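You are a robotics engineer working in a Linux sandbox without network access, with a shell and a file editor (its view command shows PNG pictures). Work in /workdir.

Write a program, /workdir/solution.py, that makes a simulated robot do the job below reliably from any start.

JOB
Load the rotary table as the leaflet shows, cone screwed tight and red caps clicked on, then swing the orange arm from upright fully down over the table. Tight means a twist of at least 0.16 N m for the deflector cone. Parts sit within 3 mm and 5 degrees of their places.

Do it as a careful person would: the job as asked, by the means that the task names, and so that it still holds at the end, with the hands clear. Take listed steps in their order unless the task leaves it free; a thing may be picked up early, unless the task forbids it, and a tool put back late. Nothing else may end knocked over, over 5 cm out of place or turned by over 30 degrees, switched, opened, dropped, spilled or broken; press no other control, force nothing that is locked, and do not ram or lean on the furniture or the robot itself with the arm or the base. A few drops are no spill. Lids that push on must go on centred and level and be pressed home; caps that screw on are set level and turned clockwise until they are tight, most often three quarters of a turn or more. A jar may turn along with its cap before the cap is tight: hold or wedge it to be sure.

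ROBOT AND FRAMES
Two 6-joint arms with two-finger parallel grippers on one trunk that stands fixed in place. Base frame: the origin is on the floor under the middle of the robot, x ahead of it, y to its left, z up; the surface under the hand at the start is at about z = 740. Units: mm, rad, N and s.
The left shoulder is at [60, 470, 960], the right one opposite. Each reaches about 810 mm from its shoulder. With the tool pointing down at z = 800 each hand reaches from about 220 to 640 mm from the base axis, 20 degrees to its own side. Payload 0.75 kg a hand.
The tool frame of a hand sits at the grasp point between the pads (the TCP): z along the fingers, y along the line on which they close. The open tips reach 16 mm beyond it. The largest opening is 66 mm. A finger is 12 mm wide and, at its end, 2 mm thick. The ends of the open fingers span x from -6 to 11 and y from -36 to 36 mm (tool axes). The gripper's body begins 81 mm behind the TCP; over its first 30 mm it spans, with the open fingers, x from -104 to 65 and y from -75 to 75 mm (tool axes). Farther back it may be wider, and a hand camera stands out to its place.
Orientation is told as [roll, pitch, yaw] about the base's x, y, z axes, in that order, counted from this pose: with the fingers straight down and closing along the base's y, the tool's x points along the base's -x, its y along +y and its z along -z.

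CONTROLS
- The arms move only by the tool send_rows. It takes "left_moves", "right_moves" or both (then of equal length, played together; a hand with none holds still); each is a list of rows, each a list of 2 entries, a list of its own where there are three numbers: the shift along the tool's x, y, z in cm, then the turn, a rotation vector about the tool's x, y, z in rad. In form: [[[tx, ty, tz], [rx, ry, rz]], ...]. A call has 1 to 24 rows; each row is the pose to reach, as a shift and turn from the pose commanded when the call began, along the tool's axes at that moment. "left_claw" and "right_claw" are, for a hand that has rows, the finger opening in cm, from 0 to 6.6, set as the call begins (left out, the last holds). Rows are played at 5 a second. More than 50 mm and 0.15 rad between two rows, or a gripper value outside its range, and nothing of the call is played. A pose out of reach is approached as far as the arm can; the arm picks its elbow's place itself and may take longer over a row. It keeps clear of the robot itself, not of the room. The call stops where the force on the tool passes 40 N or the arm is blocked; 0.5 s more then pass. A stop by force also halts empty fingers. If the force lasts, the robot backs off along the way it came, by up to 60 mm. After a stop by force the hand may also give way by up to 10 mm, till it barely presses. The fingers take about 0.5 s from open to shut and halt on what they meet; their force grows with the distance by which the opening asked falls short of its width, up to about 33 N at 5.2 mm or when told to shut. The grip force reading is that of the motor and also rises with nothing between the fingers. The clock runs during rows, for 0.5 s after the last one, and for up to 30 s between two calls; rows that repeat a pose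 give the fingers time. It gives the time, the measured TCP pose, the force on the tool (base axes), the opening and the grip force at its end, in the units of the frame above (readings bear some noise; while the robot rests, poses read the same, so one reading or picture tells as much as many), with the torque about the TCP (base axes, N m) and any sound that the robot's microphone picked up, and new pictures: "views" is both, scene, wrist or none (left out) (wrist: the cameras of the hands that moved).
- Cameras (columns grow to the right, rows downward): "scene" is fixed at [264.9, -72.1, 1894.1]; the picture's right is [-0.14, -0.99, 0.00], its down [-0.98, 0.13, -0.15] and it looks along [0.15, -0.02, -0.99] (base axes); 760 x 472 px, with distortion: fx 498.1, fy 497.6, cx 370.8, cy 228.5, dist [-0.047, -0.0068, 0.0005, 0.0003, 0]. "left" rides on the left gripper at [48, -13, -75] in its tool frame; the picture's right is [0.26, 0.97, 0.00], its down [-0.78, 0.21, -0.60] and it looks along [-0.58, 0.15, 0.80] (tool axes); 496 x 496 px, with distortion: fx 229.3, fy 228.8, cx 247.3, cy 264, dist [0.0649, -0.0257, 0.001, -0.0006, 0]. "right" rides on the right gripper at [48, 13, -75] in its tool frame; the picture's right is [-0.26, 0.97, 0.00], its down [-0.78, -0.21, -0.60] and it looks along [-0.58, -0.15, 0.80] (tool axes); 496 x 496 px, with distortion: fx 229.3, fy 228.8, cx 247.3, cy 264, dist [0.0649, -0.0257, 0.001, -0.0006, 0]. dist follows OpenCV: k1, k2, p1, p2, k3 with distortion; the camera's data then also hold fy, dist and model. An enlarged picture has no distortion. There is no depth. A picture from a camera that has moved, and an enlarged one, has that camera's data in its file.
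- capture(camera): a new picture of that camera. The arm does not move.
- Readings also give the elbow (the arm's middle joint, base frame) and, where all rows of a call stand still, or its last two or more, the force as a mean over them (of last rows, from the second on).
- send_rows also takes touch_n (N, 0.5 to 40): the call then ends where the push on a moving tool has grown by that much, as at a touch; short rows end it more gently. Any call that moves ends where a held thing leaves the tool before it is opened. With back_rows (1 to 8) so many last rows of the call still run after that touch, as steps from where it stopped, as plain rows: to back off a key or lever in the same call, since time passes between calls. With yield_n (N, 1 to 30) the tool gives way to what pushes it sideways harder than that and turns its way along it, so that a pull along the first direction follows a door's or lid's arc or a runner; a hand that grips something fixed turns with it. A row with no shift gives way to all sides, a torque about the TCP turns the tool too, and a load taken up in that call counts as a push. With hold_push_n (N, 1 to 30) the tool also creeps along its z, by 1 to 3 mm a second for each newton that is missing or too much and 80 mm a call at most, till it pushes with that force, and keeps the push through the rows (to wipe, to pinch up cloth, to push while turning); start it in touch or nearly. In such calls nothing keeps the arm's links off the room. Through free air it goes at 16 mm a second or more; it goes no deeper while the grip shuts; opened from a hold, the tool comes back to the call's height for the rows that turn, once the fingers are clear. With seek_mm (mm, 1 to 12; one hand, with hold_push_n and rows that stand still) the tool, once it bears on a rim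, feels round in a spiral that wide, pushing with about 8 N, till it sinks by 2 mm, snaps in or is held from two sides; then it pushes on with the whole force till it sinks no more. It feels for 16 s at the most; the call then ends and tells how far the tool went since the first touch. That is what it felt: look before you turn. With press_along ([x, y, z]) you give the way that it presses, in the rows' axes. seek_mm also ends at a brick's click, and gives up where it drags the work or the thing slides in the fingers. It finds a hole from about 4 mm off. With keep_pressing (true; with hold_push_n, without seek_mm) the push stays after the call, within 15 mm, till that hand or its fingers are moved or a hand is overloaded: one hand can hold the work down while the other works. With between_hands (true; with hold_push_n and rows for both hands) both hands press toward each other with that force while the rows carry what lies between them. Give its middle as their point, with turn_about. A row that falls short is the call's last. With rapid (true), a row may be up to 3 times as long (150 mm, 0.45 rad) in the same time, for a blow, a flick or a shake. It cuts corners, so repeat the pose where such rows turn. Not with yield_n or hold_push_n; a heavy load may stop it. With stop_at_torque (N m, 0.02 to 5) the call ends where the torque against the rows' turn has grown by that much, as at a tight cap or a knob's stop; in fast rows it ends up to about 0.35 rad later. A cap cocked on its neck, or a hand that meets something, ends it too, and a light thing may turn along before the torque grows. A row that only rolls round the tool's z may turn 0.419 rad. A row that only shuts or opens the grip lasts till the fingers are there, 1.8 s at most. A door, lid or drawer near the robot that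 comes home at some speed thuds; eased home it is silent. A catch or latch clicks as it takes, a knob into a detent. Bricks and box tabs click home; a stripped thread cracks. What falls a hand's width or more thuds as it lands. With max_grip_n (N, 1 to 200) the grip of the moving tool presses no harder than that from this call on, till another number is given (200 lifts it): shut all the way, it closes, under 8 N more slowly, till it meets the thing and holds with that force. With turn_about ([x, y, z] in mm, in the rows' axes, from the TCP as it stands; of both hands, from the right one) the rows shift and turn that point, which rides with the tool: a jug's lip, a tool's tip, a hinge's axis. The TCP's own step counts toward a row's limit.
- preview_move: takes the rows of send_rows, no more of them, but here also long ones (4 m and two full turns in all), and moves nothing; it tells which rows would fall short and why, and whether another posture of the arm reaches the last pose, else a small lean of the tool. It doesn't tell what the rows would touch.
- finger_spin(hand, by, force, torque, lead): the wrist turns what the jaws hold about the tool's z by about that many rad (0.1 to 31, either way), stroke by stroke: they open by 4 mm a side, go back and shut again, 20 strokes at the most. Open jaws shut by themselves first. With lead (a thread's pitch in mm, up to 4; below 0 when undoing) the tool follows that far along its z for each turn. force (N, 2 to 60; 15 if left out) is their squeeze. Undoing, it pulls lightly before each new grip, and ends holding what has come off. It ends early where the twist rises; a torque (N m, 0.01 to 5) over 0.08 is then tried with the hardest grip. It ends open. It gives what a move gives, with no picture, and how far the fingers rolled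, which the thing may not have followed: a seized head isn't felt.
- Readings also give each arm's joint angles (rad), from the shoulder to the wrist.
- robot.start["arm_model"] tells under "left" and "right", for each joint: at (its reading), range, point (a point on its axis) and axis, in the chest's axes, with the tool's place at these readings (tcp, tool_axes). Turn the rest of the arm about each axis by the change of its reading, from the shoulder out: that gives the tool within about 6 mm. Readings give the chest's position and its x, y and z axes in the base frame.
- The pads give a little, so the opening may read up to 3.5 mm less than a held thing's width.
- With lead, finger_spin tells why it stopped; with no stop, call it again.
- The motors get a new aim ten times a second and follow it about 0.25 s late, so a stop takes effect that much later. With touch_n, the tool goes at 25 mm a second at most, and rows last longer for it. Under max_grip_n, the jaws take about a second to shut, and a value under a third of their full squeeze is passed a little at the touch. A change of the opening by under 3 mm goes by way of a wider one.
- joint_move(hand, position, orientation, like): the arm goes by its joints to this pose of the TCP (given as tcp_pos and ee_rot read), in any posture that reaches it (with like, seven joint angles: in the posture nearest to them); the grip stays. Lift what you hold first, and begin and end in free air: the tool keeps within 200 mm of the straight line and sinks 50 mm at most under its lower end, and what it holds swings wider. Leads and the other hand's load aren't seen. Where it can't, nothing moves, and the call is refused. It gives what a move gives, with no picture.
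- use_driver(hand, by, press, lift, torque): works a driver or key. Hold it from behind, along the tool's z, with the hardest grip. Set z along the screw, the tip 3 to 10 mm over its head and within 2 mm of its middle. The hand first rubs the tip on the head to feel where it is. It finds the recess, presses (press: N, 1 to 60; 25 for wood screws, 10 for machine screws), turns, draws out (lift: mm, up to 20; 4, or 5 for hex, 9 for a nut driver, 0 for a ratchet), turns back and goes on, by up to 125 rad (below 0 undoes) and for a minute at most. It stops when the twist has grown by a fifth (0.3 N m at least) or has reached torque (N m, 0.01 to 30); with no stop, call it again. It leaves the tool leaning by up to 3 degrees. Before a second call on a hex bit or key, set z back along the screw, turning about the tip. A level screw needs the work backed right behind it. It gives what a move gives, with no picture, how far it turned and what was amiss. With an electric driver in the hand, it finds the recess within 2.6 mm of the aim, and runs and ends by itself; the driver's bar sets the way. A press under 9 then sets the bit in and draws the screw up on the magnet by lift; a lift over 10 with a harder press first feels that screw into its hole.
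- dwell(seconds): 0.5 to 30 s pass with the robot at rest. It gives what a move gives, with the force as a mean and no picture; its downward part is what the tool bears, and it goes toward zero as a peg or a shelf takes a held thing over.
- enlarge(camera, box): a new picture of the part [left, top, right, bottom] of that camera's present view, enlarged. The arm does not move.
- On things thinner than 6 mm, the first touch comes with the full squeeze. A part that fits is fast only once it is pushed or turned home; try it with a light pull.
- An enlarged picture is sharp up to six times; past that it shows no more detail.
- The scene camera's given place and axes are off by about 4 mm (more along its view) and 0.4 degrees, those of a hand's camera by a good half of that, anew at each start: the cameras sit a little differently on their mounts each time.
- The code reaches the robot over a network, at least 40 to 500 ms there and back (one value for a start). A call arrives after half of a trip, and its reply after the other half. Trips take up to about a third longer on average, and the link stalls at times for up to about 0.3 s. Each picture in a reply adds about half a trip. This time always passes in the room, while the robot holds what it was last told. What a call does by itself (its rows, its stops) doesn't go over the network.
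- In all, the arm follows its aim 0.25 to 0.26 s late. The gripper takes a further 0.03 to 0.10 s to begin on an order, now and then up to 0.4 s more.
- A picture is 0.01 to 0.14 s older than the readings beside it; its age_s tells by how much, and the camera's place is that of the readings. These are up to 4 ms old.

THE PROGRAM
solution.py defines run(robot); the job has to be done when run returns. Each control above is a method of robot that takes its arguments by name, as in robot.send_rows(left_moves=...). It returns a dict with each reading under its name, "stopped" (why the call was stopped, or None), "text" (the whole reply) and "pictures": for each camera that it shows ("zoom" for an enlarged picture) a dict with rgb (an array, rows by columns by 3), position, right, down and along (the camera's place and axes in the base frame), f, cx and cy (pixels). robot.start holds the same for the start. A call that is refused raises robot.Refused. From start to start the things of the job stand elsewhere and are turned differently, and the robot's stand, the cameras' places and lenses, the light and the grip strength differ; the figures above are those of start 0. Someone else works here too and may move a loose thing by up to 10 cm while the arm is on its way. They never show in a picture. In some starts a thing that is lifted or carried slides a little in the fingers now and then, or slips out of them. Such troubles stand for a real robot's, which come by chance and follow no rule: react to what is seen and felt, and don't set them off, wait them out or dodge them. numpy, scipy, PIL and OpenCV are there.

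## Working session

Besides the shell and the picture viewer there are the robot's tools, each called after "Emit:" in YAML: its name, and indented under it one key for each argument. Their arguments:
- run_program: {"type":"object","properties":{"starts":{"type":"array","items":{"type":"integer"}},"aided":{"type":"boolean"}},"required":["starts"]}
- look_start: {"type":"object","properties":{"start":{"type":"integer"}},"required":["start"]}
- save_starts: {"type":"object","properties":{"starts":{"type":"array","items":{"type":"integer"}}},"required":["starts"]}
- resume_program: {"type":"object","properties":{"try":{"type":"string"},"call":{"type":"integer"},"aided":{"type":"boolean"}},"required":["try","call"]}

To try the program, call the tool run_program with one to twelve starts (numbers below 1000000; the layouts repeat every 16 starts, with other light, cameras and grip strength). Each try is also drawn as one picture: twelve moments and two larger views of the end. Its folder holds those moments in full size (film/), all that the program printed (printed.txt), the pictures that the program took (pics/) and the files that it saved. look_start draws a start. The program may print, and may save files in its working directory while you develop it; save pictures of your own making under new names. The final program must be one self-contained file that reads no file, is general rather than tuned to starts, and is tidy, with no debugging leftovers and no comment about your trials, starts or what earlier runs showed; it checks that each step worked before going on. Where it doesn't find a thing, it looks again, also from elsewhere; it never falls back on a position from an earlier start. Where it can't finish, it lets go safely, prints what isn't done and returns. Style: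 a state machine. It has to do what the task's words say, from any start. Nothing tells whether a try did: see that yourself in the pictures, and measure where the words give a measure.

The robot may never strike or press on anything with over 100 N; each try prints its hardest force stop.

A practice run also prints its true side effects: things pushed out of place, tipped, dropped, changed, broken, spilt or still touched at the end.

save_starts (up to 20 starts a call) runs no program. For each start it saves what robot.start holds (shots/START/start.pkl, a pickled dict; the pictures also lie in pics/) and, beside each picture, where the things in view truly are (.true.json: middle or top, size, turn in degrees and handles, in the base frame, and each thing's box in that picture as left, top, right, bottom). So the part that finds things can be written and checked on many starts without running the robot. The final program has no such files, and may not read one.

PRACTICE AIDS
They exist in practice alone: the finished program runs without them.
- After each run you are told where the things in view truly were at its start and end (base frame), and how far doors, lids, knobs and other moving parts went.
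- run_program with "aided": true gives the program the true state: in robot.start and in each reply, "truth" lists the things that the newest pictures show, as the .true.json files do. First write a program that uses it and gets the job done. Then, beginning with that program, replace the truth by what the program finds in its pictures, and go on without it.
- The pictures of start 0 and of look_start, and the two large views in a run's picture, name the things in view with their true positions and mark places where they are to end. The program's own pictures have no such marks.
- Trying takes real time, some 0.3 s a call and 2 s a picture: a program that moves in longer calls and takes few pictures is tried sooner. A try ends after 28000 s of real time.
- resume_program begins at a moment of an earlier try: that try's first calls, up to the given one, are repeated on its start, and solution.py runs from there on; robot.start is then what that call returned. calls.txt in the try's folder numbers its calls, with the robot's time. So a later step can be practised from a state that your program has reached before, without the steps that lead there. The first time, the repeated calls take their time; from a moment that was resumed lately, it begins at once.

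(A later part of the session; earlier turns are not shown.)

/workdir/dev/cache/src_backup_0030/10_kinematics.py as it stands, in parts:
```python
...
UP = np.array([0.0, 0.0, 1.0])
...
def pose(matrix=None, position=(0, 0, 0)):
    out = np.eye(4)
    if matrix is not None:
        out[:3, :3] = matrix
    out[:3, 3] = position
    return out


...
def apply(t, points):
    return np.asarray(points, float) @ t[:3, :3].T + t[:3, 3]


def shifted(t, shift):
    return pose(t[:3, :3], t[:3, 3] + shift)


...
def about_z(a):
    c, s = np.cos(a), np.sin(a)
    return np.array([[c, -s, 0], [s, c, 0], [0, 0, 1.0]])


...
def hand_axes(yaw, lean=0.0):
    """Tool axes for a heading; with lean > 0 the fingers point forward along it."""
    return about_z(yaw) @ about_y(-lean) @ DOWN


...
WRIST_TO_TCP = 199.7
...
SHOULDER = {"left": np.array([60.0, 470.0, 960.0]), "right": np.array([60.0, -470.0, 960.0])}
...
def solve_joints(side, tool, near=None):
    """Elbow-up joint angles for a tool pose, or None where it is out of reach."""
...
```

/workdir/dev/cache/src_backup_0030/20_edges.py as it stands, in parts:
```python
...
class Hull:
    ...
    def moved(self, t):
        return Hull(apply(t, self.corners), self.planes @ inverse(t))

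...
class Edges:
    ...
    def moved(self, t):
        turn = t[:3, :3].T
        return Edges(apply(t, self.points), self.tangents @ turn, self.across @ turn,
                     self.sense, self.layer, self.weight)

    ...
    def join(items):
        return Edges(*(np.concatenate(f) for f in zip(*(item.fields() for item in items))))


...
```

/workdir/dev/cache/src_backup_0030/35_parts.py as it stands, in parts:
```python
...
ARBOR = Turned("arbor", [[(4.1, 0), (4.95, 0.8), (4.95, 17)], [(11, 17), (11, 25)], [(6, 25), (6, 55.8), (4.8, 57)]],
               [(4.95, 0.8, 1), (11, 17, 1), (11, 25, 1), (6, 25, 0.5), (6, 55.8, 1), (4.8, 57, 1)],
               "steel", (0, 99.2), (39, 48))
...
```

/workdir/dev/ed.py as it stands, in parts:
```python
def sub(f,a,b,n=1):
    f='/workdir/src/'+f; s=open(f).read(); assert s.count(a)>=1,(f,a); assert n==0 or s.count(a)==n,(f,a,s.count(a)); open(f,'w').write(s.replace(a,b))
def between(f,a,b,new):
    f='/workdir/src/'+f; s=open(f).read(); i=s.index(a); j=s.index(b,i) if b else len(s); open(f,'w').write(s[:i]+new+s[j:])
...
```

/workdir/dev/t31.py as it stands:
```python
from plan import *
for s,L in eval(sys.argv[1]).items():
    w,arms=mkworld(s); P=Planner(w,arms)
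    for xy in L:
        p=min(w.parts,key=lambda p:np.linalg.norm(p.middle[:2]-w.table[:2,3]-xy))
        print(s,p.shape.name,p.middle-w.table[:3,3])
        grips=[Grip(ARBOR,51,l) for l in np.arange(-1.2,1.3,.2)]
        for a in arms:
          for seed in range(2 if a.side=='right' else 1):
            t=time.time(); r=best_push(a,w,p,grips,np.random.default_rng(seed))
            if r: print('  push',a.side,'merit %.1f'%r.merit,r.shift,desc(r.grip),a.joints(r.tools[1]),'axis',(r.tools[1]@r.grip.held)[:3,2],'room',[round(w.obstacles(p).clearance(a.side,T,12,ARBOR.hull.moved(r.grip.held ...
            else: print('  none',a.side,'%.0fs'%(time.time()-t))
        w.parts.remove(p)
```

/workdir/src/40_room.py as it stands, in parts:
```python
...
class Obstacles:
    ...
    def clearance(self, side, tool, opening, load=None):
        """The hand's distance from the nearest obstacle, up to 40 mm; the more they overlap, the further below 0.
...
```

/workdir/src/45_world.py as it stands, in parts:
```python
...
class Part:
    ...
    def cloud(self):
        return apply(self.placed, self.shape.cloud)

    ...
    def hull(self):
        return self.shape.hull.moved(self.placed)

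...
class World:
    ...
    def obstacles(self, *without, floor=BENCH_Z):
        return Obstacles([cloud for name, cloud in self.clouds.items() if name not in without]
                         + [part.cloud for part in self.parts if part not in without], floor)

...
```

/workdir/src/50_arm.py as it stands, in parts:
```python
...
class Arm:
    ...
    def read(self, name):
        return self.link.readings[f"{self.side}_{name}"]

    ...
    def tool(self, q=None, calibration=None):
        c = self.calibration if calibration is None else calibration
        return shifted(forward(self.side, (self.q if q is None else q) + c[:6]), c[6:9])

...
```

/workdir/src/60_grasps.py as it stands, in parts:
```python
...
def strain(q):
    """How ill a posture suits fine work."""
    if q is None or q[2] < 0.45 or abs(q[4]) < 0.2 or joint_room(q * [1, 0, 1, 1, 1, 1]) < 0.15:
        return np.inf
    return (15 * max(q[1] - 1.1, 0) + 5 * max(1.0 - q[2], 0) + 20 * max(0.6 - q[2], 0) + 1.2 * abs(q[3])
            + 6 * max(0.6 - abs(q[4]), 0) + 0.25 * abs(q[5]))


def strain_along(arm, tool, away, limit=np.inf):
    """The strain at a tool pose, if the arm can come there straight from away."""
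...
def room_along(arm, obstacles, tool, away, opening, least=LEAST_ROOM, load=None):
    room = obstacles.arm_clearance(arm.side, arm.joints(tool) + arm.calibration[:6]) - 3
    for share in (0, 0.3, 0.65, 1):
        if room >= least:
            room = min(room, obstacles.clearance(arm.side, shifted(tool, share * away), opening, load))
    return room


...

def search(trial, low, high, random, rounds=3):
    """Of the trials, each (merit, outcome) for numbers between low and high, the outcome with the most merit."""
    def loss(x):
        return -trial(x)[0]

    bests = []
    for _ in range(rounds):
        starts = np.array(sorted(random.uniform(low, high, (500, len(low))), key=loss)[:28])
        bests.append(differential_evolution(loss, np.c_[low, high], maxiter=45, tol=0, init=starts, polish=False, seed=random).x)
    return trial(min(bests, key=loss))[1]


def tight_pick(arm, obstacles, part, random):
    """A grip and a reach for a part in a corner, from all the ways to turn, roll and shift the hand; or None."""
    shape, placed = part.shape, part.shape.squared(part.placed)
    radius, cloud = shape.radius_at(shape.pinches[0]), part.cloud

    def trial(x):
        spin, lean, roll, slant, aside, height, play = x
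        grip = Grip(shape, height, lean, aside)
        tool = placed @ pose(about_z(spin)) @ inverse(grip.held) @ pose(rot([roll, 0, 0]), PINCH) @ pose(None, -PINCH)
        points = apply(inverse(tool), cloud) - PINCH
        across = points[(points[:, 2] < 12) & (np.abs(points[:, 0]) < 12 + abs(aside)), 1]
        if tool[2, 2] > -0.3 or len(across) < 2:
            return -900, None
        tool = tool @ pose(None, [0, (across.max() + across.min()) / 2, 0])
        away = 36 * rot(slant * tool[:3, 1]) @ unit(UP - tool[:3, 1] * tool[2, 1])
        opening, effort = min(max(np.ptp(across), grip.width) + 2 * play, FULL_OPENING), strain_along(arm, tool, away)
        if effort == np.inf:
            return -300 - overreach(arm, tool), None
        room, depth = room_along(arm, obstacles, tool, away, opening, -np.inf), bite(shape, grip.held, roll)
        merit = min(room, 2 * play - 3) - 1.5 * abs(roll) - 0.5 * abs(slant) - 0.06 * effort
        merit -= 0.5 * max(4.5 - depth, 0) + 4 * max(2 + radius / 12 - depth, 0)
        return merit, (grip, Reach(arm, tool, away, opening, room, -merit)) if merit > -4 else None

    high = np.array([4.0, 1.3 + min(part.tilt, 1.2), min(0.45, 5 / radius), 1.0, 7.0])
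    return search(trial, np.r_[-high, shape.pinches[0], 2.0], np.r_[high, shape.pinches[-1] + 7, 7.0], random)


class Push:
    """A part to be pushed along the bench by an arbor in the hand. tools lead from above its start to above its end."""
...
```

```bash
cd /workdir && cat src/47_finding.py src/70_setup.py
```

```text
# ---------------------------------------------------------------- finding things in pictures

LEAST_SCORE = 0.17
SURE_SCORE = 0.29


def seek_rings(view, eyes, centre, span, turns):
    """Rough pose of the rotary table in the camera's axes, from its painted rings.

    It lies within span of centre, and the camera's pose is about one of eyes.
    """
    ticks = np.arange(-span - 116, span + 116.1, 2.0)
    x, y = np.meshgrid(ticks + centre[0], ticks + centre[1])
    plane = np.stack([x, y, np.full_like(x, centre[2])], -1)
    stencils = np.zeros((len(turns), 2, 117, 117), np.float32)
    for stencil, turn in zip(stencils, turns):
        for k, place in enumerate(SOCKETS @ about_z(turn).T):
            middle = np.round((place[:2] / 2 + 58) * 16).astype(int)
            cv2.circle(stencil[k % 2], middle.tolist(), int(4 * sum(RING_RADII[RING_COLOUR[k]])), 1, 2, shift=4)
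    best, found = -np.inf, None
    for eye in eyes:
        points = apply(inverse(eye), plane)
        pixels = view.pixels(points)
        seen = view.inside(pixels) & (points[..., 2] > 10)
        paints = [np.clip(sample(view.layer(colour), pixels) - 8, 0, 12) * seen for colour in RING_COLOUR[:2]]
        lines = [cv2.GaussianBlur(p, (0, 0), 1) - cv2.GaussianBlur(p, (0, 0), 4) for p in paints]
        for stencil, turn in zip(stencils, turns):
            score = sum(cv2.matchTemplate(lines[k].astype(np.float32), stencil[k], cv2.TM_CCORR) for k in (0, 1))
            _, top, _, spot = cv2.minMaxLoc(score)
            if top > best:
                best = top
                found = inverse(eye) @ pose(about_z(turn), centre + np.r_[2 * np.array(spot) - span, 0])
    return found


def cells(centre, half, span):
    """Middles of squares, span to either side, that cover a rectangle."""
    counts = np.ceil(np.asarray(half) / span - 1e-6).astype(int)
    return [centre + [x * span, y * span, 0] for x, y in product(*(range(1 - n, n, 2) for n in counts))]


def from_above(view, centre, half, grain):
    """The picture as a camera in the same place would take it looking straight down, at grain mm a pixel."""
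    x, y = np.meshgrid(centre[0] + np.arange(-half[0], half[0], grain), centre[1] - np.arange(-half[1], half[1], grain))
    points = apply(inverse(view.eye), np.stack([x, y, np.full_like(x, centre[2])], -1))
    eye = view.eye[:3, 3]
    return View({"rgb": sample(view.rgb, view.pixels(points)), "f": (eye[2] - centre[2]) / grain,
                 "cx": (eye[0] - x[0, 0]) / grain, "cy": (y[0, 0] - eye[1]) / grain, "position": eye,
                 "right": [1, 0, 0], "down": [0, -1, 0], "along": [0, 0, -1]})


def find_fixture(view, fixture, world):
    """The pose of a fixture on the bench round the rotary table, or None."""
    centre, half = world.table[:3, 3] + [70, 0, BENCH_Z - DISC_Z], np.array([280, 490])
    if fixture.bulk:
        rough, span, grain = view, 70.0, 4.0
    else:
        rough, span, grain = from_above(view, centre, half + 140, 2.0), 140.0, 2.0
    tries = [found for spot in cells(centre, half, span) for turn in np.radians(np.arange(-16, 16.1, grain * 0.8))
             for found in slide(rough, fixture.outline, pose(about_z(turn), spot), span + 5, grain, count=3)
             if world.is_bare(found[1][:3, 3], view.eye[:3, 3])]
    fits = [view.eye @ fit_edges(view, fixture.outline, inverse(view.eye) @ placed, [8, 8, 1, 0.003, 0.003, 0.04],
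                                 (4, 3, 2, 2)).placed for _, placed in sorted(tries, key=lambda t: -t[0])[:12]]
    score, placed = max(((support(view, fixture.outline, placed, 2.0) or 0, placed) for placed in fits),
                        key=lambda t: t[0], default=(0, None))
    note("fixture", fixture.name, score, placed[:3, 3] - world.table[:3, 3], np.degrees(rotvec(placed[:3, :3])[2]))
    return placed if score > LEAST_SCORE else None


def refine_fixture(view, fixture, placed):
    """A fixture's pose from a closer picture."""
    starts = [shifted(placed, [x, y, 0]) for x, y in product((-6, -3, 0, 3, 6), repeat=2)]
    fits = [fit_edges(view, fixture.outline, inverse(view.eye) @ start, [4, 4, 0.3, 0.002, 0.002, 0.04], (5, 3, 2, 2))
            for start in starts]
    return view.eye @ max(fits, key=lambda fit: fit.share).placed


def has_colour(view, shape, placed, hulls=()):
    """Whether a part at that pose would be in plain view, and the picture has its colour there."""
    to_eye = inverse(view.eye)
    points = apply(to_eye @ placed, shape.middle + 0.8 * (shape.cloud - shape.middle))
    seen = view.inside(view.pixels(points)) & (points[:, 2] > 10)
    for hull in hulls:
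        seen &= ~hull.hides(np.zeros(3), points)
    if seen.mean() < 0.3:
        return False
    pixels = view.pixels(points[seen])[None]
    red, blue = (np.median(sample(view.layer(name), pixels)) for name in ("red", "blue"))
    if shape.colour == "red" or red > 12 or blue > 12:
        return shape.colour == "red" and red > 20
    middle = apply(to_eye @ placed, shape.middle)
    around = view.pixels(middle + circle(max(shape.radius, shape.height / 2) * 1.6, 0, 24))[None]
    light = np.percentile(sample(view.rgb, around).max(-1), 65)
    own = sample(view.rgb, pixels).max(-1)
    return np.median(own) < 0.7 * light if shape.colour == "dark" else np.percentile(own, 80) > 0.55 * light


def refine(view, shape, placed, sigma, hulls=(), slack=2.0, axes=None):
    """Fits a part to the picture, from up to slack mm off.

    sigma tells how far it may shift along and turn about the axes; unless given, these are level with x along its heading.
    """
    scale = view.focal[0] / np.linalg.norm(apply(placed, shape.middle) - view.eye[:3, 3])
    axes = about_z(np.arctan2(placed[1, 2], placed[0, 2])) if axes is None else axes
    centred = pose(axes, apply(placed, shape.middle))
    inner = inverse(centred) @ placed
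    step = max(0.8, 1.2 / scale)
    fit = fit_edges(view, lambda eye: shape.outline(apply(inverse(inner), eye), step).moved(inner), inverse(view.eye) @ centred,
                    sigma, np.maximum(scale * slack * np.array([1, 0.75, 0.5, 0.3, 0.2, 0.15]), 1.5), hulls)
    placed = view.eye @ fit.placed @ inner
    return Part(shape, placed, support(view, shape.outline, placed, 0.5, hulls) or 0.0)


def at_rest(placed, height=1.0, tilt=0.01):
    """The sigma for refining a part that rests on a surface."""
    return [4, 4, height, tilt, tilt if abs(placed[2, 2]) > 0.99 else max(tilt, 0.1), 0.2]


def covers(view, hull, part):
    """The share of a part that lies in line with a hull, as seen from the camera."""
    eye = view.eye[:3, 3]
    return hull.hides(eye, eye + 3 * (part.cloud - eye)).mean()


def overlap(view, a, b):
    """Whether two finds cannot both be true."""
    return (covers(view, a.hull, b) > 0.6 or covers(view, b.hull, a) > 0.6
            or (a.hull.distance(b.cloud) < -2).mean() > 0.25)


def shapes_worth_trying(view, shapes, spot, span):
    """The shapes whose colour, and some edges, show near a spot."""
    region = box(*([c - span - 12, c + span + 12] for c in spot[:2]), (spot[2], spot[2] + 30)).corners
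    points = apply(inverse(view.eye), region)
    pixels = np.clip(view.pixels(points), 0, view.size).astype(int)
    window = np.s_[pixels[:, 1].min():pixels[:, 1].max(), pixels[:, 0].min():pixels[:, 0].max()]
    free = view.free[window] > 0
    least = 60 * (view.focal[0] / points[:, 2].mean()) ** 2
    if points[:, 2].min() < 10 or free.sum() < 4 * least:
        return []
    shown = {"red": (view.layer("red")[window][free] > 20).sum() > least,
             "dark": (view.rgb[window][free].max(-1) < 0.6 * np.median(view.rgb[::8, ::8].max(-1))).sum() > 4 * least,
             "steel": (np.linalg.norm(view.slants(1)[window][free], axis=-1) > 0.5).sum() > 0.25 * least}
    return [shape for shape in shapes if shown[shape.colour]]


def search(view, world, shapes, centre, half, fallen):
    """All that looks like one of the shapes, upright or fallen, in a rectangle of the surface that centre lies on."""
    view = world.unexplained(view)
    distance = np.linalg.norm(centre - view.eye[:3, 3])
    span, eye = min(0.05 * distance + 8, 60.0, max(half)), view.eye[:3, 3]
    step = max(1.2, 1.5 * distance / view.focal[0])
    hulls = view.fingers + [hull.moved(inverse(view.eye)) for hull in world.bulk]
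    found = []
    for spot in cells(centre, half, span):
        for shape in shapes_worth_trying(view, shapes, spot, span):
            for tilt in shape.tilts[1:] if fallen else shape.tilts[:1]:
                tries = [hit for heading in shape.postures(tilt) for hit in
                         slide(view, lambda e: shape.outline(e, step), shape.resting(tilt, heading, spot), span + 2, 1.0, count=5)]
                taken = []
                for score, placed in sorted(tries, key=lambda t: -t[0])[:30]:
                    middle = apply(placed, shape.middle)
                    rise = world.floor(middle) - spot[2]
                    if score < 0.7 * LEAST_SCORE or abs(rise) > 12 or len(taken) > 5:
                        continue
                    placed = shifted(placed, (eye - middle) * rise / (eye - middle)[2])
                    if any(gap(placed, other)[0] < 6 for other in taken) or not has_colour(view, shape, placed, hulls):
                        continue
                    taken.append(placed)
                    part = refine(view, shape, placed, at_rest(placed), hulls, 2.0 if tilt == 0 else 3.0)
                    if part.score > LEAST_SCORE and world.has_room_for(part):
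                        part.view = view
                        found.append(part)
    return found


def adopt(world, finds, least=LEAST_SCORE):
    """Takes the best finds into the world, as many of each shape as are still missing."""
    for part in sorted(finds, key=lambda part: -part.score):
        refuted = any(other.shape is part.shape and np.linalg.norm(other.middle - part.middle) < 8 for other in world.refuted)
        if (part.score >= least and part.shape in world.missing() and not refuted
                and not any(overlap(part.view, part, other) for other in world.parts)):
            world.parts.append(part)


def find_parts(world, areas):
    """Seeks the missing parts in areas given as (picture, centre, half): upright ones first, then fallen ones."""
    finds = []
    for fallen, least in ((False, SURE_SCORE), (True, LEAST_SCORE)):
        finds += [part for view, centre, half in areas for part in search(view, world, world.missing(), centre, half, fallen)]
        adopt(world, finds, least)
    return finds


def is_gone(part, views, world):
    """Whether the picture that has a part most in its middle should show it and does not."""
    view = min(views, key=lambda view: np.abs(view.pixels(apply(inverse(view.eye), part.middle)) / view.size - 0.5).max())
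    hulls = [hull.moved(inverse(view.eye)) for hull in world.bulk + world.solids(part) if hull.hides(view.eye[:3, 3], part.cloud).any()]
    if support(view, part.shape.outline, part.placed, 0.5, hulls) is None:
        return False
    starts = [part.placed @ pose(about_z(phase)) for phase in part.shape.phases]
    score = max(refine(view, part.shape, placed, at_rest(placed), hulls).score for placed in starts)
    note("there", part.shape.name, part.middle, score, has_colour(view, part.shape, part.placed, hulls))
    return score < 0.7 * LEAST_SCORE or not has_colour(view, part.shape, part.placed, hulls)
# ---------------------------------------------------------------- getting to know the workplace

TILE = np.array([90.0, 180.0])  # half the size of the pieces in which the scene camera's picture is searched
SQUARE = 60.0  # half the side of the squares that a hand's camera searches
SIGHTINGS = 6


class Overhead:
    """The scene camera, set right by the rotary table."""

    def __init__(self, link):
        self.link = link
        self.lens = None
        self.eye = None

    def look(self, points, zoom=6.0):
        """An enlarged picture round the given world points."""
        pixels = np.clip(self.lens.pixels(apply(inverse(self.eye), points)), 0, self.lens.size)
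        low, high = pixels.min(0), pixels.max(0)
        half = max(((high - low) / self.lens.size).max(), 1 / zoom) * self.lens.size / 2
        middle = np.clip((low + high) / 2, half, self.lens.size - half)
        view = self.link.picture("scene", np.r_[middle - half, middle + half])
        view.eye = self.eye
        return view

    def find_table(self, others):
        """The pose of the rotary table, which from then on fixes the world's frame. Other pictures may show where to look."""
        self.lens = self.link.picture("scene")
        self.eye = self.lens.eye
        turns = np.radians(np.arange(-28, 29, 4))
        for view in [self.lens, *others]:
            rough = view.eye @ seek_rings(view, [view.eye], np.array([480, -100, DISC_Z]), 450, turns)
            if view is not self.lens:
                rough = self.eye @ seek_rings(self.look(apply(rough, circle(190))), [self.eye], rough[:3, 3], 80, turns)
            fit = fit_edges(self.look(apply(rough, circle(125))), lambda eye: RINGS, inverse(self.eye) @ rough,
                            [20, 20, 12, 0.007, 0.007, 0.1], (14, 9, 6, 4, 3, 2, 2))
            if fit.share > 0.35:
                break
        else:
            raise Trouble("the rotary table was not found")
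        seen = self.eye @ fit.placed
        ray = seen[:3, 3] - self.eye[:3, 3]
        table = pose(about_z(np.arctan2(seen[1, 0], seen[0, 0])), seen[:3, 3] + ray * (DISC_Z - seen[2, 3]) / ray[2])
        self.eye = self.lens.eye = table @ inverse(fit.placed)
        return table

    def find_fixtures(self, world):
        for fixture in FIXTURES:
            placed = find_fixture(self.lens, fixture, world)
            if placed is None:
                placed = find_fixture(self.look(apply(world.table, box((-250, 400), (-600, 600), (-48, 0)).corners)), fixture, world)
            if placed is not None and not fixture.bulk:
                placed = refine_fixture(self.look(apply(placed, fixture.cloud * 1.3)), fixture, placed)
            if placed is not None:
                world.add_fixture(fixture, placed)

    def areas(self, world):
        """Enlarged pictures of the rotary table and the bench round it, as (picture, centre, half)."""
        areas = [(self.look(apply(world.table, circle(135))), world.table[:3, 3], (DISC_RADIUS, DISC_RADIUS))]
        for x, y in product((-130, 50, 230), (-360, 0, 360)):
            centre = apply(world.table, [x, y, BENCH_Z - DISC_Z])
            corners = box(*((-h - 25, h + 25) for h in TILE), (0, 48)).corners + centre
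            areas.append((self.look(corners), centre, TILE))
        return areas


def sight_table(arm, world, rough):
    """Looks at the rings from the hand and improves the arm's calibration. True if that worked."""
    centre = world.table[:3, 3]
    distance = np.linalg.norm(centre - (arm.tool() @ arm.mount())[:3, 3])
    view = arm.look(centre + circle(125 + 0.12 * distance * rough))
    placed = inverse(view.eye) @ world.table
    scale = max(view.focal[0] / distance, 0.8)
    if rough:
        eyes = [shifted(view.eye, rise * UP) @ pose(rot([pitch, 0, roll]))
                for rise, pitch, roll in product((-30, -15, 0, 15, 30), (-0.09, -0.03, 0.03, 0.09), (-0.07, 0, 0.07))]
        turns = rotvec(world.table[:3, :3])[2] + np.radians([-7, -3.5, 0, 3.5, 7])
        placed = fit_edges(view, lambda eye: RINGS, seek_rings(view, eyes, centre, 40 + distance // 16 * 2, turns),
                           [20, 20, 20, 0.1, 0.1, 0.1], scale * np.array([8, 6, 5, 4])).placed
    hulls = view.fingers + [hull.moved(placed) for hull in TABLE_KNOBS + TABLE_BULK[1:]]
    fit = fit_edges(view, lambda eye: RINGS, placed, [10, 10, 10, 0.05, 0.05, 0.05], (4 * scale, 2.5 * scale, 3, 2, 2), hulls)
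    good = fit.share > 0.45 and fit.count > 110
    note("sight", arm.side, view, fit, world.table, good)
    if good:
        arm.learn(view.q, world.table, fit)
    return good


def viewpoints(arm, points, obstacles, hulls=(), seed=0):
    """Postures with room round the hand from which its camera looks at the points, each with the share of them that it sees."""
    centre = points.mean(0)
    outward = np.arctan2(*(centre - SHOULDER[arm.side])[1::-1])
    fingers = [hull.moved(inverse(arm.mount())) for hull in finger_hulls(FULL_OPENING)]
    low, high = [-2.3, 0.1, 0.0, -0.5, -0.4, -0.9], [2.3, 1.1, 1.0, 0.5, 0.4, 0.9]
    for turn, slant, share, lean, roll, twist in np.random.default_rng(seed).uniform(low, high, (6000, 6)):
        distance = 190 + 380 * share * slant ** 2
        axes = hand_axes(outward + turn, slant + lean - 0.3) @ rot([roll, 0, 0]) @ about_z(twist)
        eye = centre - distance * (about_z(outward + turn) @ [np.sin(slant), 0, -np.cos(slant)])
        tool = pose(axes, eye - axes @ arm.mount()[:3, 3])
        q = arm.joints(tool)
        if q is not None and q[4] > 0.3 and joint_room(q) > 0.15:
            local = apply(inverse(tool @ arm.mount()), points)
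            seen = arm.lens.inside(arm.lens.pixels(local), 40) & (local[:, 2] > 10)
            seen &= ~np.any([hull.hides(np.zeros(3), local, 2) for hull in fingers] + [hull.hides(eye, points) for hull in hulls], axis=0)
            if seen.mean() > 0.3 and min(obstacles.clearance(arm.side, tool, FULL_OPENING), obstacles.arm_clearance(arm.side, q)) >= 39:
                yield q, seen.mean()


def search_squares(world, eye):
    """The workplace in squares, as their middles and the points in them to look at; first those that are hidden from the eye."""
    centre, squares = world.table[:3, 3], []
    for middle in cells(apply(world.table, [50, 0, BENCH_Z - DISC_Z]), (270, 540), SQUARE):
        points = np.array([point + 10 * UP for point in cells(middle, (SQUARE, SQUARE), 6.0) if world.floor(point) < DISC_Z])
        points = points[np.all([hull.distance(points) > 8 for hull in world.bulk], axis=0)] if len(points) else points
        if len(points) > 10:
            hidden = np.any([hull.hides(eye, points) for hull in world.bulk], axis=0)
            squares.append((hidden.sum() - np.linalg.norm(middle - centre) / 1000, middle, points[hidden] if hidden.sum() > 4 else points))
    squares += [(4, middle, middle + circle(40, 10)) for middle in cells(centre, (DISC_RADIUS, DISC_RADIUS), SQUARE - 5)]
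    return [square[1:] for square in sorted(squares, key=lambda square: -square[0])]


def calibrate(arm, world):
    """Shows the rings to the hand's camera from the postures that tell the most. True if enough were seen."""
    def slopes(q):
        placed = inverse(arm.tool(q) @ arm.mount()) @ world.table
        noise = np.repeat([0.4, 0.002], 3) * (np.linalg.norm(placed[:3, 3]) / 220) ** 1.5
        errors = [inverse(world.table) @ arm.tool(q, c) @ arm.mount(c) @ placed
                  for c in arm.calibration + np.diag(CALIBRATION_SIGMA) / 100]
        return np.array([np.r_[e[:3, 3], rotvec(e[:3, :3])] / noise * 100 for e in errors]).T

    def worth(choice):
        q, slope = choice
        return np.linalg.slogdet(known + slope.T @ slope)[1] - 0.5 * np.abs(q - arm.q).max()

    obstacles = world.obstacles(floor=BENCH_Z + 95)
    postures = (q for q, share in viewpoints(arm, apply(world.table, SOCKETS), obstacles) if share > 0.8)
    choices = [(q, slopes(q)) for q in islice(postures, 150)]
    known = np.eye(len(CALIBRATION_SIGMA))
    for _ in range(2 * SIGHTINGS):
        if len(arm.sightings) >= SIGHTINGS or not choices:
            break
        choices.sort(key=worth)
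        q, slope = choices.pop()
        route = plan_route(arm, obstacles, q, FULL_OPENING, margin=38.0 if len(arm.sightings) < 2 else 24.0)
        if route:
            arm.anchor()
            arm.fly(*route, FULL_OPENING)
            if sight_table(arm, world, len(arm.sightings) < 3):
                known = known + slope.T @ slope
    return len(arm.sightings) >= 4
```

```bash
cd /workdir && sed -i 's/^def search(trial/def best_trial(trial/; s/return search(trial/return best_trial(trial/' src/60_grasps.py && grep -n "best_trial\|search(" src/*.py; cat dev/t32.py; python3 - <<'E'
import ast,glob,collections
src='\n\n'.join(open(f).read() for f in sorted(glob.glob('/workdir/src/*.py')))
names=collections.Counter()
for n in ast.parse(src).body:
    if isinstance(n,(ast.FunctionDef,ast.ClassDef)): names[n.name]+=1
    elif isinstance(n,ast.Assign):
        for t in n.targets:
            for x in ast.walk(t):
                if isinstance(x,ast.Name): names[x.id]+=1
print([k for k,v in names.items() if v>1])
E
ls runs/012_start9/pics runs/012_start0/pics
```

```text
src/47_finding.py:147:def search(view, world, shapes, centre, half, fallen):
src/47_finding.py:190:        finds += [part for view, centre, half in areas for part in search(view, world, world.missing(), centre, half, fallen)]
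src/60_grasps.py:102:def best_trial(trial, low, high, random, rounds=3):
src/60_grasps.py:138:    return best_trial(trial, np.r_[-high, shape.pinches[0], 2.0], np.r_[high, shape.pinches[-1] + 7, 7.0], random)
src/60_grasps.py:185:    return best_trial(trial, low, high, random, 5) if len(useful) and grips else None
from plan import *
s=int(sys.argv[1]); xy=eval(sys.argv[2])
w,arms=mkworld(s)
if s==9: w.parts.remove(min(w.parts,key=lambda p:np.linalg.norm(p.middle[:2]-w.table[:2,3]-(150,64))))
p=min(w.parts,key=lambda p:np.linalg.norm(p.middle[:2]-w.table[:2,3]-xy)); ob=w.around(p,p.placed)
def culprits(tool,g):
    W=ob.near(apply(tool,[0,0,-90]),220); P=apply(inverse(tool),W); out=[]
    for n,h in zip('f+ F+ f- F- rail motor wrist d405 cam stick'.split(),finger_hulls(12)+HAND[a.side]+[ARBOR.hull.moved(g.held)]):
        d=h.distance(P); k=d.argmin()
        if d[k]<5: out.append('%s %.1f at %s tool %s'%(n,d[k],apply(inverse(w.table),W[k]).round(),P[k].round()))
    return out
def mk(x):
    tx,ty,spin,lean,ang=x
    g=Grip(ARBOR,51,lean); way=np.array([np.cos(ang),np.sin(ang),0]); stick=pose(rot([tx,ty,0])@about_z(spin))
    pts=apply(stick,ARBOR.cloud); rise=744-pts[:,2].min(); pts=pts[pts[:,2]+rise<761.5]; front=pts[np.argmax(pts@way-.05*pts[:,2])]
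    return g,shifted(stick,(p.middle-front-14.5*way)*[1,1,0]+rise*UP)@inverse(g.held),front[2]+rise-740
def f(x):
    g,tool,h=mk(x); q=solve_joints(a.side,tool)
    if q is None: return 1000+overreach(a,tool)
    W=ob.near(apply(tool,[0,0,-90]),180); P=apply(inverse(tool),W); c=0
    for hh in finger_hulls(12)+HAND[a.side]+[ARBOR.hull.moved(g.held)]: d=hh.distance(P); c+=(np.maximum(5-d,0)**2).sum()**.5
    return c+1000*max(q[1]-1.217,0)+300*max(.33-q[2],0)+5*max(ob.floor+4-apply(tool,HAND_CORNERS[a.side])[:,2].min(),0)+3*max(5-ob.arm_clearance(a.side,q),0)
for a in arms:
  for ang in eval(sys.argv[3]):
    best=min((differential_evolution(f,[(-1.2,1.2),(-1.2,1.2),(lo,lo+np.pi),(-1.3,1.3),(ang,ang+.001)],popsize=8,maxiter=40,tol=0,polish=False,seed=1) for lo in (-np.pi/2,np.pi/2)),key=lambda r:r.fun)
    r=best; g,tool,h=mk(r.x); print(a.side,'%.1f'%r.fun,r.x,'q',solve_joints(a.side,tool),'room %.1f'%ob.clearance(a.side,tool,12),'h %.0f'%h,'axis',(tool@g.held)[:3,2])
    if 0<r.fun<60: print('    ','\n     '.join(culprits(tool,g)))
[]
runs/012_start0/pics:
000_left.json
000_left.png
000_right.json
000_right.png
000_scene.json
000_scene.png
003_scene.json
003_scene.png
004_zoom.json
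004_zoom.png
005_zoom.json
005_zoom.png
006_zoom.json
006_zoom.png
007_zoom.json
007_zoom.png
008_zoom.json
008_zoom.png
009_zoom.json
009_zoom.png
010_zoom.json
010_zoom.png
011_zoom.json
011_zoom.png
012_zoom.json
012_zoom.png
013_zoom.json
013_zoom.png

runs/012_start9/pics:
000_left.json
000_left.png
000_right.json
000_right.png
000_scene.json
000_scene.png
004_scene.json
004_scene.png
005_zoom.json
005_zoom.png
006_zoom.json
006_zoom.png
007_zoom.json
007_zoom.png
008_zoom.json
008_zoom.png
009_zoom.json
009_zoom.png
010_zoom.json
010_zoom.png
011_zoom.json
011_zoom.png
012_zoom.json
012_zoom.png
014_zoom.json
014_zoom.png
015_zoom.json
015_zoom.png
```

```bash
cd /workdir && python3 - <<'E'
import cv2,numpy as np
a=cv2.imread('runs/012_start0/pics/004_zoom.png'); b=cv2.imread('runs/012_start9/pics/004_scene.png'); c=cv2.imread('runs/012_start0/pics/003_scene.png')
print(a.shape,b.shape)
cv2.imwrite('/tmp/v.png',np.vstack([c,b]))
E
```

```text
(473, 760, 3) (472, 760, 3)
```

View /tmp/v.png

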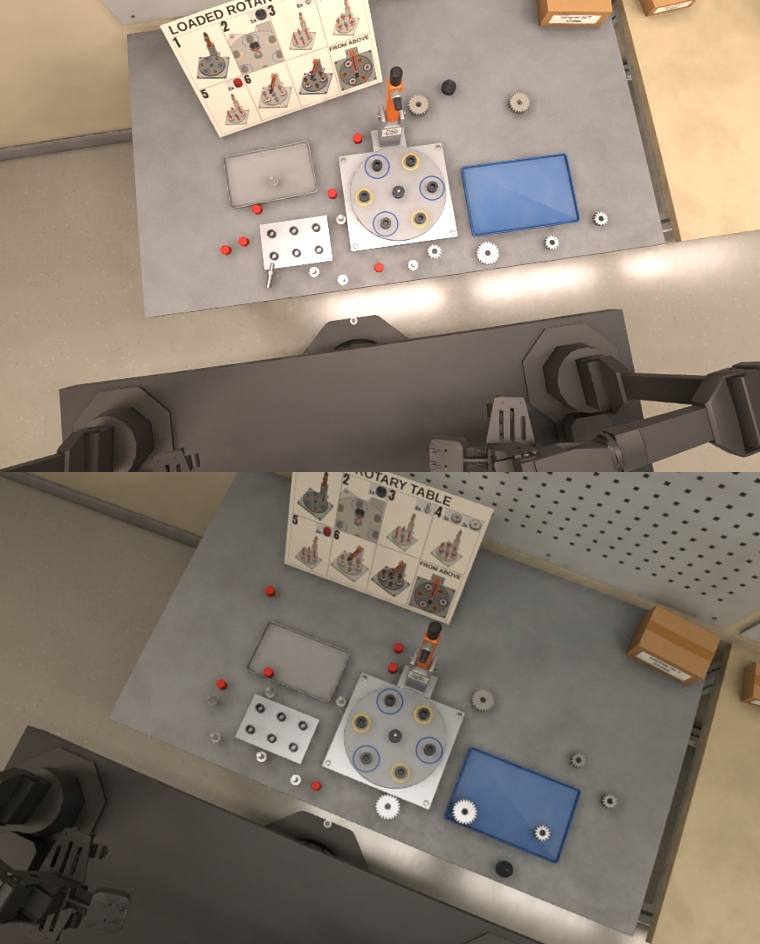

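```bash
cd /workdir/dev && cat ed.py && python3 - <<'E'
from ed import *
between(G,'def overreach(arm, tool):','def best_trial',
'''def overreach(arm, tool):
    """Roughly by how many mm a tool pose lies beyond the postures that suit fine work."""
    wrist = tool[:3, 3] - WRIST_TO_TCP * tool[:3, 2] - SHOULDER[arm.side]
    q = solve_joints(arm.side, tool)
    beyond = max(np.linalg.norm(wrist) - 600, 0) + 100 * max(tool[2, 2] + 0.3, 0)
    return beyond + (30 if q is None else 300 * max(q[1] - 1.2, 0) + 30 * max(0.25 - abs(q[4]), 0))


def leeway(arm, obstacles, tool, away, opening, load=None):
    """The room on the way in to a tool pose, less a little for the strain. Out of reach it is below 0, the more the farther."""
    effort = strain_along(arm, tool, away)
    if effort == np.inf:
        return min(obstacles.clearance(arm.side, tool, opening, load), 0) - 6 - overreach(arm, tool)
    return room_along(arm, obstacles, tool, away, opening, -np.inf, load) - 0.06 * effort


''')
between(G,'    def trial(x):\n        k, grip','class Move',
'''    outward = np.arctan2(*(middle - SHOULDER[arm.side])[1::-1])

    def trial(x):
        k, grip = useful[int(x[0] * len(useful))], grips[int(x[1] * len(grips))]
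        way, hand = ways[k], pose(hand_axes(outward + x[3], x[4]) @ about_z(x[5]))
        points = apply(hand @ grip.held, ARBOR.cloud)
        rise = floor + 4 - points[:, 2].min()
        points = points[points[:, 2] + rise < cloud[:, 2].max() + 1.5]
        front = points[np.argmax(points @ way - 0.05 * points[:, 2])]
        start = shifted(hand, (middle - front - (part.shape.radius + 4) * way) * [1, 1, 0] + rise * UP)
        ends = start, shifted(start, (x[2] * free[k] + 4) * way)
        room = min(leeway(arm, obstacles, tool, 25 * UP, grip.width, ARBOR.hull.moved(grip.held)) for tool in ends)
        merit = min(room, 6) + x[2] * gains[k] / 10 - max(front[2] + rise - floor - 11, 0)
        tools = [shifted(start, 25 * UP), *ends, shifted(ends[1], 25 * UP)]
        return merit, Push(part, x[2] * free[k] * way, grip, tools, merit) if room > 0 else None

    low, high = [0, 0, 0.4, -1.2, 0, -np.pi], [0.999, 0.999, 1, 1.2, 1.25, np.pi]
    return best_trial(trial, low, high, random, 5) if len(useful) and grips else None


''')
E
export OMP_NUM_THREADS=1 OPENBLAS_NUM_THREADS=1; (python3 t31.py "{0:[(153,74)]}" > /tmp/a.txt 2>&1 &) ; timeout 560 python3 t31.py "{9:[(150,64),(200,70)]}"; cat /tmp/a.txt
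```

```text
def sub(f,a,b,n=1):
    f='/workdir/src/'+f; s=open(f).read(); assert s.count(a)>=1,(f,a); assert n==0 or s.count(a)==n,(f,a,s.count(a)); open(f,'w').write(s.replace(a,b))
def between(f,a,b,new):
    f='/workdir/src/'+f; s=open(f).read(); i=s.index(a); j=s.index(b,i) if b else len(s); open(f,'w').write(s[:i]+new+s[j:])
K,E,T,P,R,W,F,A,RT,G,L,S,H,J='10_kinematics.py 20_edges.py 30_things.py 35_parts.py 40_room.py 45_world.py 47_finding.py 50_arm.py 55_route.py 60_grasps.py 65_looking.py 70_setup.py 80_handling.py 90_job.py'.split()
0 cap [152.94  73.93 -38.19]
  push right merit 9.8 [-22.8   13.16   0.  ] l1.00 [ 0.7   1.21  0.66 -0.96  0.76  1.39] axis [ 0.05 -0.05  1.  ] room [np.float64(4.5), np.float64(4.5), np.float64(4.5), np.float64(18.7)] 119s
  push right merit 5.8 [ 3.43 19.44  0.  ] l-0.20 [ 0.65  1.07  0.77 -0.41  0.89 -1.26] axis [-0.42 -0.17  0.89] room [np.float64(8.1), np.float64(4.7), np.float64(7.0), np.float64(7.0)] 121s
  none left 29s
```

```bash
cd /workdir && pgrep -af python | head; cat /tmp/a.txt; sed -n 92,200p src/60_grasps.py
```

```text
0 cap [152.94  73.93 -38.19]
  push right merit 9.8 [-22.8   13.16   0.  ] l1.00 [ 0.7   1.21  0.66 -0.96  0.76  1.39] axis [ 0.05 -0.05  1.  ] room [np.float64(4.5), np.float64(4.5), np.float64(4.5), np.float64(18.7)] 119s
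  push right merit 5.8 [ 3.43 19.44  0.  ] l-0.20 [ 0.65  1.07  0.77 -0.41  0.89 -1.26] axis [-0.42 -0.17  0.89] room [np.float64(8.1), np.float64(4.7), np.float64(7.0), np.float64(7.0)] 121s
  none left 29s
    return np.minimum(depth, 5 + 0.26 * depth - np.abs(points[:, 0] - PINCH[0])).max()


def overreach(arm, tool):
    """Roughly by how many mm a tool pose lies beyond the postures that suit fine work."""
    wrist = tool[:3, 3] - WRIST_TO_TCP * tool[:3, 2] - SHOULDER[arm.side]
    q = solve_joints(arm.side, tool)
    beyond = max(np.linalg.norm(wrist) - 600, 0) + 100 * max(tool[2, 2] + 0.3, 0)
    return beyond + (30 if q is None else 300 * max(q[1] - 1.2, 0) + 30 * max(0.25 - abs(q[4]), 0))


def leeway(arm, obstacles, tool, away, opening, load=None):
    """The room on the way in to a tool pose, less a little for the strain. Out of reach it is below 0, the more the farther."""
    effort = strain_along(arm, tool, away)
    if effort == np.inf:
        return min(obstacles.clearance(arm.side, tool, opening, load), 0) - 6 - overreach(arm, tool)
    return room_along(arm, obstacles, tool, away, opening, -np.inf, load) - 0.06 * effort


def best_trial(trial, low, high, random, rounds=3):
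    """Of the trials, each (merit, outcome) for numbers between low and high, the outcome with the most merit."""
    def loss(x):
        return -trial(x)[0]

    bests = []
    for _ in range(rounds):
        starts = np.array(sorted(random.uniform(low, high, (500, len(low))), key=loss)[:28])
        bests.append(differential_evolution(loss, np.c_[low, high], maxiter=45, tol=0, init=starts, polish=False, seed=random).x)
    return trial(min(bests, key=loss))[1]


def tight_pick(arm, obstacles, part, random):
    """A grip and a reach for a part in a corner, from all the ways to turn, roll and shift the hand; or None."""
    shape, placed = part.shape, part.shape.squared(part.placed)
    radius, cloud = shape.radius_at(shape.pinches[0]), part.cloud

    def trial(x):
        spin, lean, roll, slant, aside, height, play = x
        grip = Grip(shape, height, lean, aside)
        tool = placed @ pose(about_z(spin)) @ inverse(grip.held) @ pose(rot([roll, 0, 0]), PINCH) @ pose(None, -PINCH)
        points = apply(inverse(tool), cloud) - PINCH
        across = points[(points[:, 2] < 12) & (np.abs(points[:, 0]) < 12 + abs(aside)), 1]
        if tool[2, 2] > -0.3 or len(across) < 2:
            return -900, None
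        tool = tool @ pose(None, [0, (across.max() + across.min()) / 2, 0])
        away = 36 * rot(slant * tool[:3, 1]) @ unit(UP - tool[:3, 1] * tool[2, 1])
        opening, effort = min(max(np.ptp(across), grip.width) + 2 * play, FULL_OPENING), strain_along(arm, tool, away)
        if effort == np.inf:
            return -300 - overreach(arm, tool), None
        room, depth = room_along(arm, obstacles, tool, away, opening, -np.inf), bite(shape, grip.held, roll)
        merit = min(room, 2 * play - 3) - 1.5 * abs(roll) - 0.5 * abs(slant) - 0.06 * effort
        merit -= 0.5 * max(4.5 - depth, 0) + 4 * max(2 + radius / 12 - depth, 0)
        return merit, (grip, Reach(arm, tool, away, opening, room, -merit)) if merit > -4 else None

    high = np.array([4.0, 1.3 + min(part.tilt, 1.2), min(0.45, 5 / radius), 1.0, 7.0])
    return best_trial(trial, np.r_[-high, shape.pinches[0], 2.0], np.r_[high, shape.pinches[-1] + 7, 7.0], random)


class Push:
    """A part to be pushed along the bench by an arbor in the hand. tools lead from above its start to above its end."""

    def __init__(self, part, shift, grip, tools, merit):
        self.part, self.shift, self.grip, self.tools, self.merit = part, shift, grip, tools, merit


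def awkwardness(world, spot):
    """How hard a spot is to get at: by its distance from the handier shoulder, and by the post in the way."""
    post, values = apply(world.table, HINGE)[:2], []
    for shoulder in SHOULDER.values():
        way = np.linspace(shoulder[:2], spot[:2], 200)
        values.append(np.linalg.norm(way[-1] - way[0]) + 2 * max(90 - np.linalg.norm(way - post, axis=1).min(), 0))
    return min(values)


def best_push(arm, world, part, grips, random):
    """The best way to push a part to a handier spot, with an arbor held in one of the grips; or None."""
    floor, cloud, middle = world.floor(part.middle), part.cloud, part.middle
    obstacles = world.obstacles(part, floor=floor)
    ways = circle(1.0, 0.0, 36)
    free = [max(takewhile(lambda step: obstacles.tree.query(cloud + step * way)[0].min() > 3, range(4, 41, 4)), default=0) for way in ways]
    gains = np.array([awkwardness(world, middle) - awkwardness(world, middle + step * way) for step, way in zip(free, ways)])
    useful = np.roll(np.arange(36), -np.argmin(gains))
    useful = useful[gains[useful] > 12]

    outward = np.arctan2(*(middle - SHOULDER[arm.side])[1::-1])

    def trial(x):
        k, grip = useful[int(x[0] * len(useful))], grips[int(x[1] * len(grips))]
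        way, hand = ways[k], pose(hand_axes(outward + x[3], x[4]) @ about_z(x[5]))
        points = apply(hand @ grip.held, ARBOR.cloud)
        rise = floor + 4 - points[:, 2].min()
        points = points[points[:, 2] + rise < cloud[:, 2].max() + 1.5]
        front = points[np.argmax(points @ way - 0.05 * points[:, 2])]
        start = shifted(hand, (middle - front - (part.shape.radius + 4) * way) * [1, 1, 0] + rise * UP)
        ends = start, shifted(start, (x[2] * free[k] + 4) * way)
        room = min(leeway(arm, obstacles, tool, 25 * UP, grip.width, ARBOR.hull.moved(grip.held)) for tool in ends)
        merit = min(room, 6) + x[2] * gains[k] / 10 - max(front[2] + rise - floor - 11, 0)
        tools = [shifted(start, 25 * UP), *ends, shifted(ends[1], 25 * UP)]
        return merit, Push(part, x[2] * free[k] * way, grip, tools, merit) if room > 0 else None

    low, high = [0, 0, 0.4, -1.2, 0, -np.pi], [0.999, 0.999, 1, 1.2, 1.25, np.pi]
    return best_trial(trial, low, high, random, 5) if len(useful) and grips else None


class Move:
    """A part to be taken with a grip and brought to a slot."""

    def __init__(self, part, grip, pick, slot, cost):
        self.part, self.grip, self.pick, self.slot, self.cost = part, grip, pick, slot, cost
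```

```bash
cd /workdir/dev && python3 - <<'E'
from ed import *
between(G,'def leeway(','def best_trial',
'''def leeway(arm, obstacles, tools, away, opening, load=None):
    """The least room on the ways in to tool poses, less a little for the strain.

    It is below -10 while one of the poses themselves is blocked or out of reach, the more so the worse that is.
    """
    efforts = [strain_along(arm, tool, away) for tool in tools]
    faults = sum(max(-obstacles.clearance(arm.side, tool, opening, load), 0) + (effort == np.inf) * (3 + overreach(arm, tool))
                 for tool, effort in zip(tools, efforts))
    if faults:
        return -10 - faults
    return max(min(room_along(arm, obstacles, tool, away, opening, -10, load) for tool in tools), -10) - 0.06 * max(efforts)


''')
sub(G,'room = min(leeway(arm, obstacles, tool, 25 * UP, grip.width, ARBOR.hull.moved(grip.held)) for tool in ends)','room = leeway(arm, obstacles, ends, 25 * UP, grip.width, ARBOR.hull.moved(grip.held))')
sub(G,'''    useful = useful[gains[useful] > 12]

''','''    useful = useful[gains[useful] > 12]
''')
sub(G,'random, 5) if len','random, 4) if len')
E
sed -n '/^class Hull/,/^def box/p' ../src/20_edges.py
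export OMP_NUM_THREADS=1 OPENBLAS_NUM_THREADS=1; nohup python3 -u t31.py "{9:[(150,64),(200,70)],0:[(153,74)]}" > /tmp/a.txt 2>&1 &
cd /workdir; rm -f STOP; python3 dev/build.py dev; cat dev/hooks.py dev/show.sh
```

```text
class Hull:
    """A convex body, kept as its corners and its faces' planes."""

    def __init__(self, corners, planes=None):
        self.corners = np.asarray(corners, float)
        if planes is None:
            planes = np.unique(ConvexHull(self.corners).equations.round(5), axis=0)
        self.planes = planes

    def moved(self, t):
        return Hull(apply(t, self.corners), self.planes @ inverse(t))

    def distance(self, points):
        return (points @ self.planes[:, :3].T + self.planes[:, 3]).max(-1)

    def hides(self, eye, points, margin=0.0):
        """Which of the points lie behind or in the body, seen from the eye."""
        start = self.planes[:, :3] @ eye + self.planes[:, 3] - margin
        slope = (points - eye) @ self.planes[:, :3].T
        cut = -start / np.where(np.abs(slope) < 1e-9, 1e-9, slope)
        enter = np.where(slope < 0, cut, 0).max(1)
        return enter < np.where(slope < 0, 1, cut).min(1, initial=1)


def box(x, y, z):
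2610 lines
# Dev only: logging, overlays and snapshots. Executed inside the program's namespace.
import pickle as _pk, os as _os, time as _tm, io as _io, traceback as _tb, glob as _gl
import rec as _rec
np.set_printoptions(precision=2,suppress=True,linewidth=200)
_S={'f':None,'rec':None,'job':None,'t0':_tm.time()}
_G=globals()
def log(*a):
    if _S['f'] is None: print(*a); return
    j=_S['job']; a=[round(float(x),2) if isinstance(x,(float,np.floating)) else x for x in a]
    _S['f'].write('[%d %.0f] '%(_S['rec'].n,j.link.readings.get('time',0) if j else 0)+' '.join(map(str,a))+'\n'); _S['f'].flush()
def overlay(view,items,name=None):
    im=np.ascontiguousarray(view.rgb.astype(np.uint8)[:,:,::-1])
    for outline,placed,hulls,c in items:
        e,px,n=in_picture(view,outline(inverse(placed)[:3,3]),placed,hulls)
        for p in px: cv2.circle(im,(int(p[0]*16),int(p[1]*16)),9,c,-1,cv2.LINE_AA,4)
    if name and _S['f']:
        _os.makedirs('ov',exist_ok=True); cv2.imwrite('ov/%04d_%s.jpg'%(_S['rec'].n,name.replace(' ','')),im,[1,88])
    _S['im']=im
    return im
def _rig(p):
    j=_S['job']; return p-j.world.table[:3,3] if j and j.world else p
def note(kind,*a):
    if kind=='sight':
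        side,view,fit,table,good=a; E=inverse(table)@view.eye@fit.placed
        log('sight',side,'share %.2f n %d'%(fit.share,fit.count),good,'err',E[:3,3],np.degrees(rotvec(E[:3,:3])))
    elif kind in ('locate','askew','in hand','on slot'):
        view,old,new,hulls=a; d=new.middle-old.middle
        if kind=='in hand': d=view.tool[:3,:3].T@d
        log('  '+kind,old.shape.name,'score %.2f'%new.score,'at',_rig(new.middle).round(1),'moved',d,'turn %.1f'%np.degrees(np.arccos(min(1,old.placed[:3,2]@new.placed[:3,2]))),'tilt %.1f'%np.degrees(new.tilt),'zoom %.1f'%(view.focal[0]/229))
        overlay(view,[(new.shape.outline,inverse(view.eye)@new.placed,hulls,(0,255,0))],kind)
    elif kind=='offset':
        view,edges,fit,hulls,offset=a; log('  offset',offset,'share %.2f n %d'%(fit.share,fit.count))
        overlay(view,[(lambda e:edges,fit.placed,hulls,(255,0,255))],kind)
    elif kind=='lever':
        view,fit,angles,score=a; log('  lever',angles,'share %.2f'%fit.share,score); overlay(view,[(lever_outline,fit.placed,view.fingers,(0,255,0))],kind)
    else: log('  '+kind,*a)
def _named():
    d={('shape',s.name):s for s in (ARBOR,CAP,CONE,SMALL_GEAR,LARGE_GEAR,SOCKET,HUB)}
    d.update({('fix',f.name):f for f in FIXTURES}); d.update({('grip',s.name,i):g for s in GRIPS for i,g in enumerate(GRIPS[s])}); return d
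def _make(name): return object.__new__(_G[name])
def dump(obj,path):
    ids={id(v):k for k,v in _named().items()}; seen={}
    class P(_pk.Pickler):
        def persistent_id(s,o):
            if o is _make: return ('make',)
            if isinstance(o,_rec.Rec): return ('robot',)
            return ids.get(id(o))
        def reducer_override(s,o):
            t=type(o)
            if not isinstance(o,type) and _G.get(t.__name__) is t and t.__module__==Job.__module__:
                d=dict(o.__dict__)
                if t is View: d.update(rgb=None,free=None,layers={})
                if t is Link: d['readings']={k:v for k,v in o.readings.items() if k!='pictures'}
                return _make,(t.__name__,),d
            return NotImplemented
    with open(path,'wb') as f: P(f,4).dump(obj)
def undump(path,robot=None):
    named=_named()
    class U(_pk.Unpickler):
        def persistent_load(s,k): return _make if k==('make',) else robot if k==('robot',) else named[k]
    return U(open(path,'rb')).load()
RESUME=None
def run(robot):
    robot=_S['rec']=_rec.Rec(robot); _S['f']=open('log.txt','a'); _os.makedirs('snap',exist_ok=True)
    _G['print']=lambda *a:(log('!!',*a),sys.stdout.write(' '.join(map(str,a))[:110]+'\n'))
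    if RESUME: job,name=undump(RESUME,robot); job.link.readings=dict(robot.start); state=getattr(job,name)
    else: job=Job(robot); state=job.prepare
    _S['job']=job; k=0
    while state:
        k+=1; dump((job,state.__name__),'snap/%04d_%03d_%s.pkl'%(robot.n,k,state.__name__)); m=job.move; t=_tm.process_time()
        extra=''
        if state==job.approach: extra='%s %s at %s tilt %.0f -> %s cost %.1f room %.1f lean %.2f%s'%(m.arm.side,m.part.shape.name,_rig(m.part.middle).round(),np.degrees(m.part.tilt),('slot' if m.slot.guide else 'STOP')+str(_rig(m.slot.placed[:3,3]).round()),m.cost,m.pick.room,np.arctan2(*(-m.grip.held[[0,2],2])),'' if m.grip in GRIPS[m.part.shape] else ' TIGHT')
        log(state.__name__.upper(),extra); was=state
        try: state=job.step(state)
        except Exception: log(_tb.format_exc()); sys.stdout.write(_tb.format_exc()[-600:]); break
        if _tm.process_time()-t>4: log('  cpu %.0f'%(_tm.process_time()-t))
        if was.__name__ in ('prepare','survey','sweep') and job.world: log('  missing',[s.name for s in job.world.missing()],'low',[(p.shape.name,round(float(p.score),2),_rig(p.middle).round().tolist()) for p in sorted(job.world.loose(),key=lambda p:p.score)[:3]])
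        if _os.path.exists('/workdir/STOP'): break
    log('real time %.0f'%(_tm.time()-_S['t0']))
#!/bin/bash
# compact view of a run's log
grep -E 'APPROACH|halt|  off |!!|cpu|RECOVER|SURVEY|SWEEP|INSPECT|swung|lever|  at |askew|there|real time|Error|missing' $1/log.txt | sed 's/  */ /g' | cut -c1-${2:-150}
```

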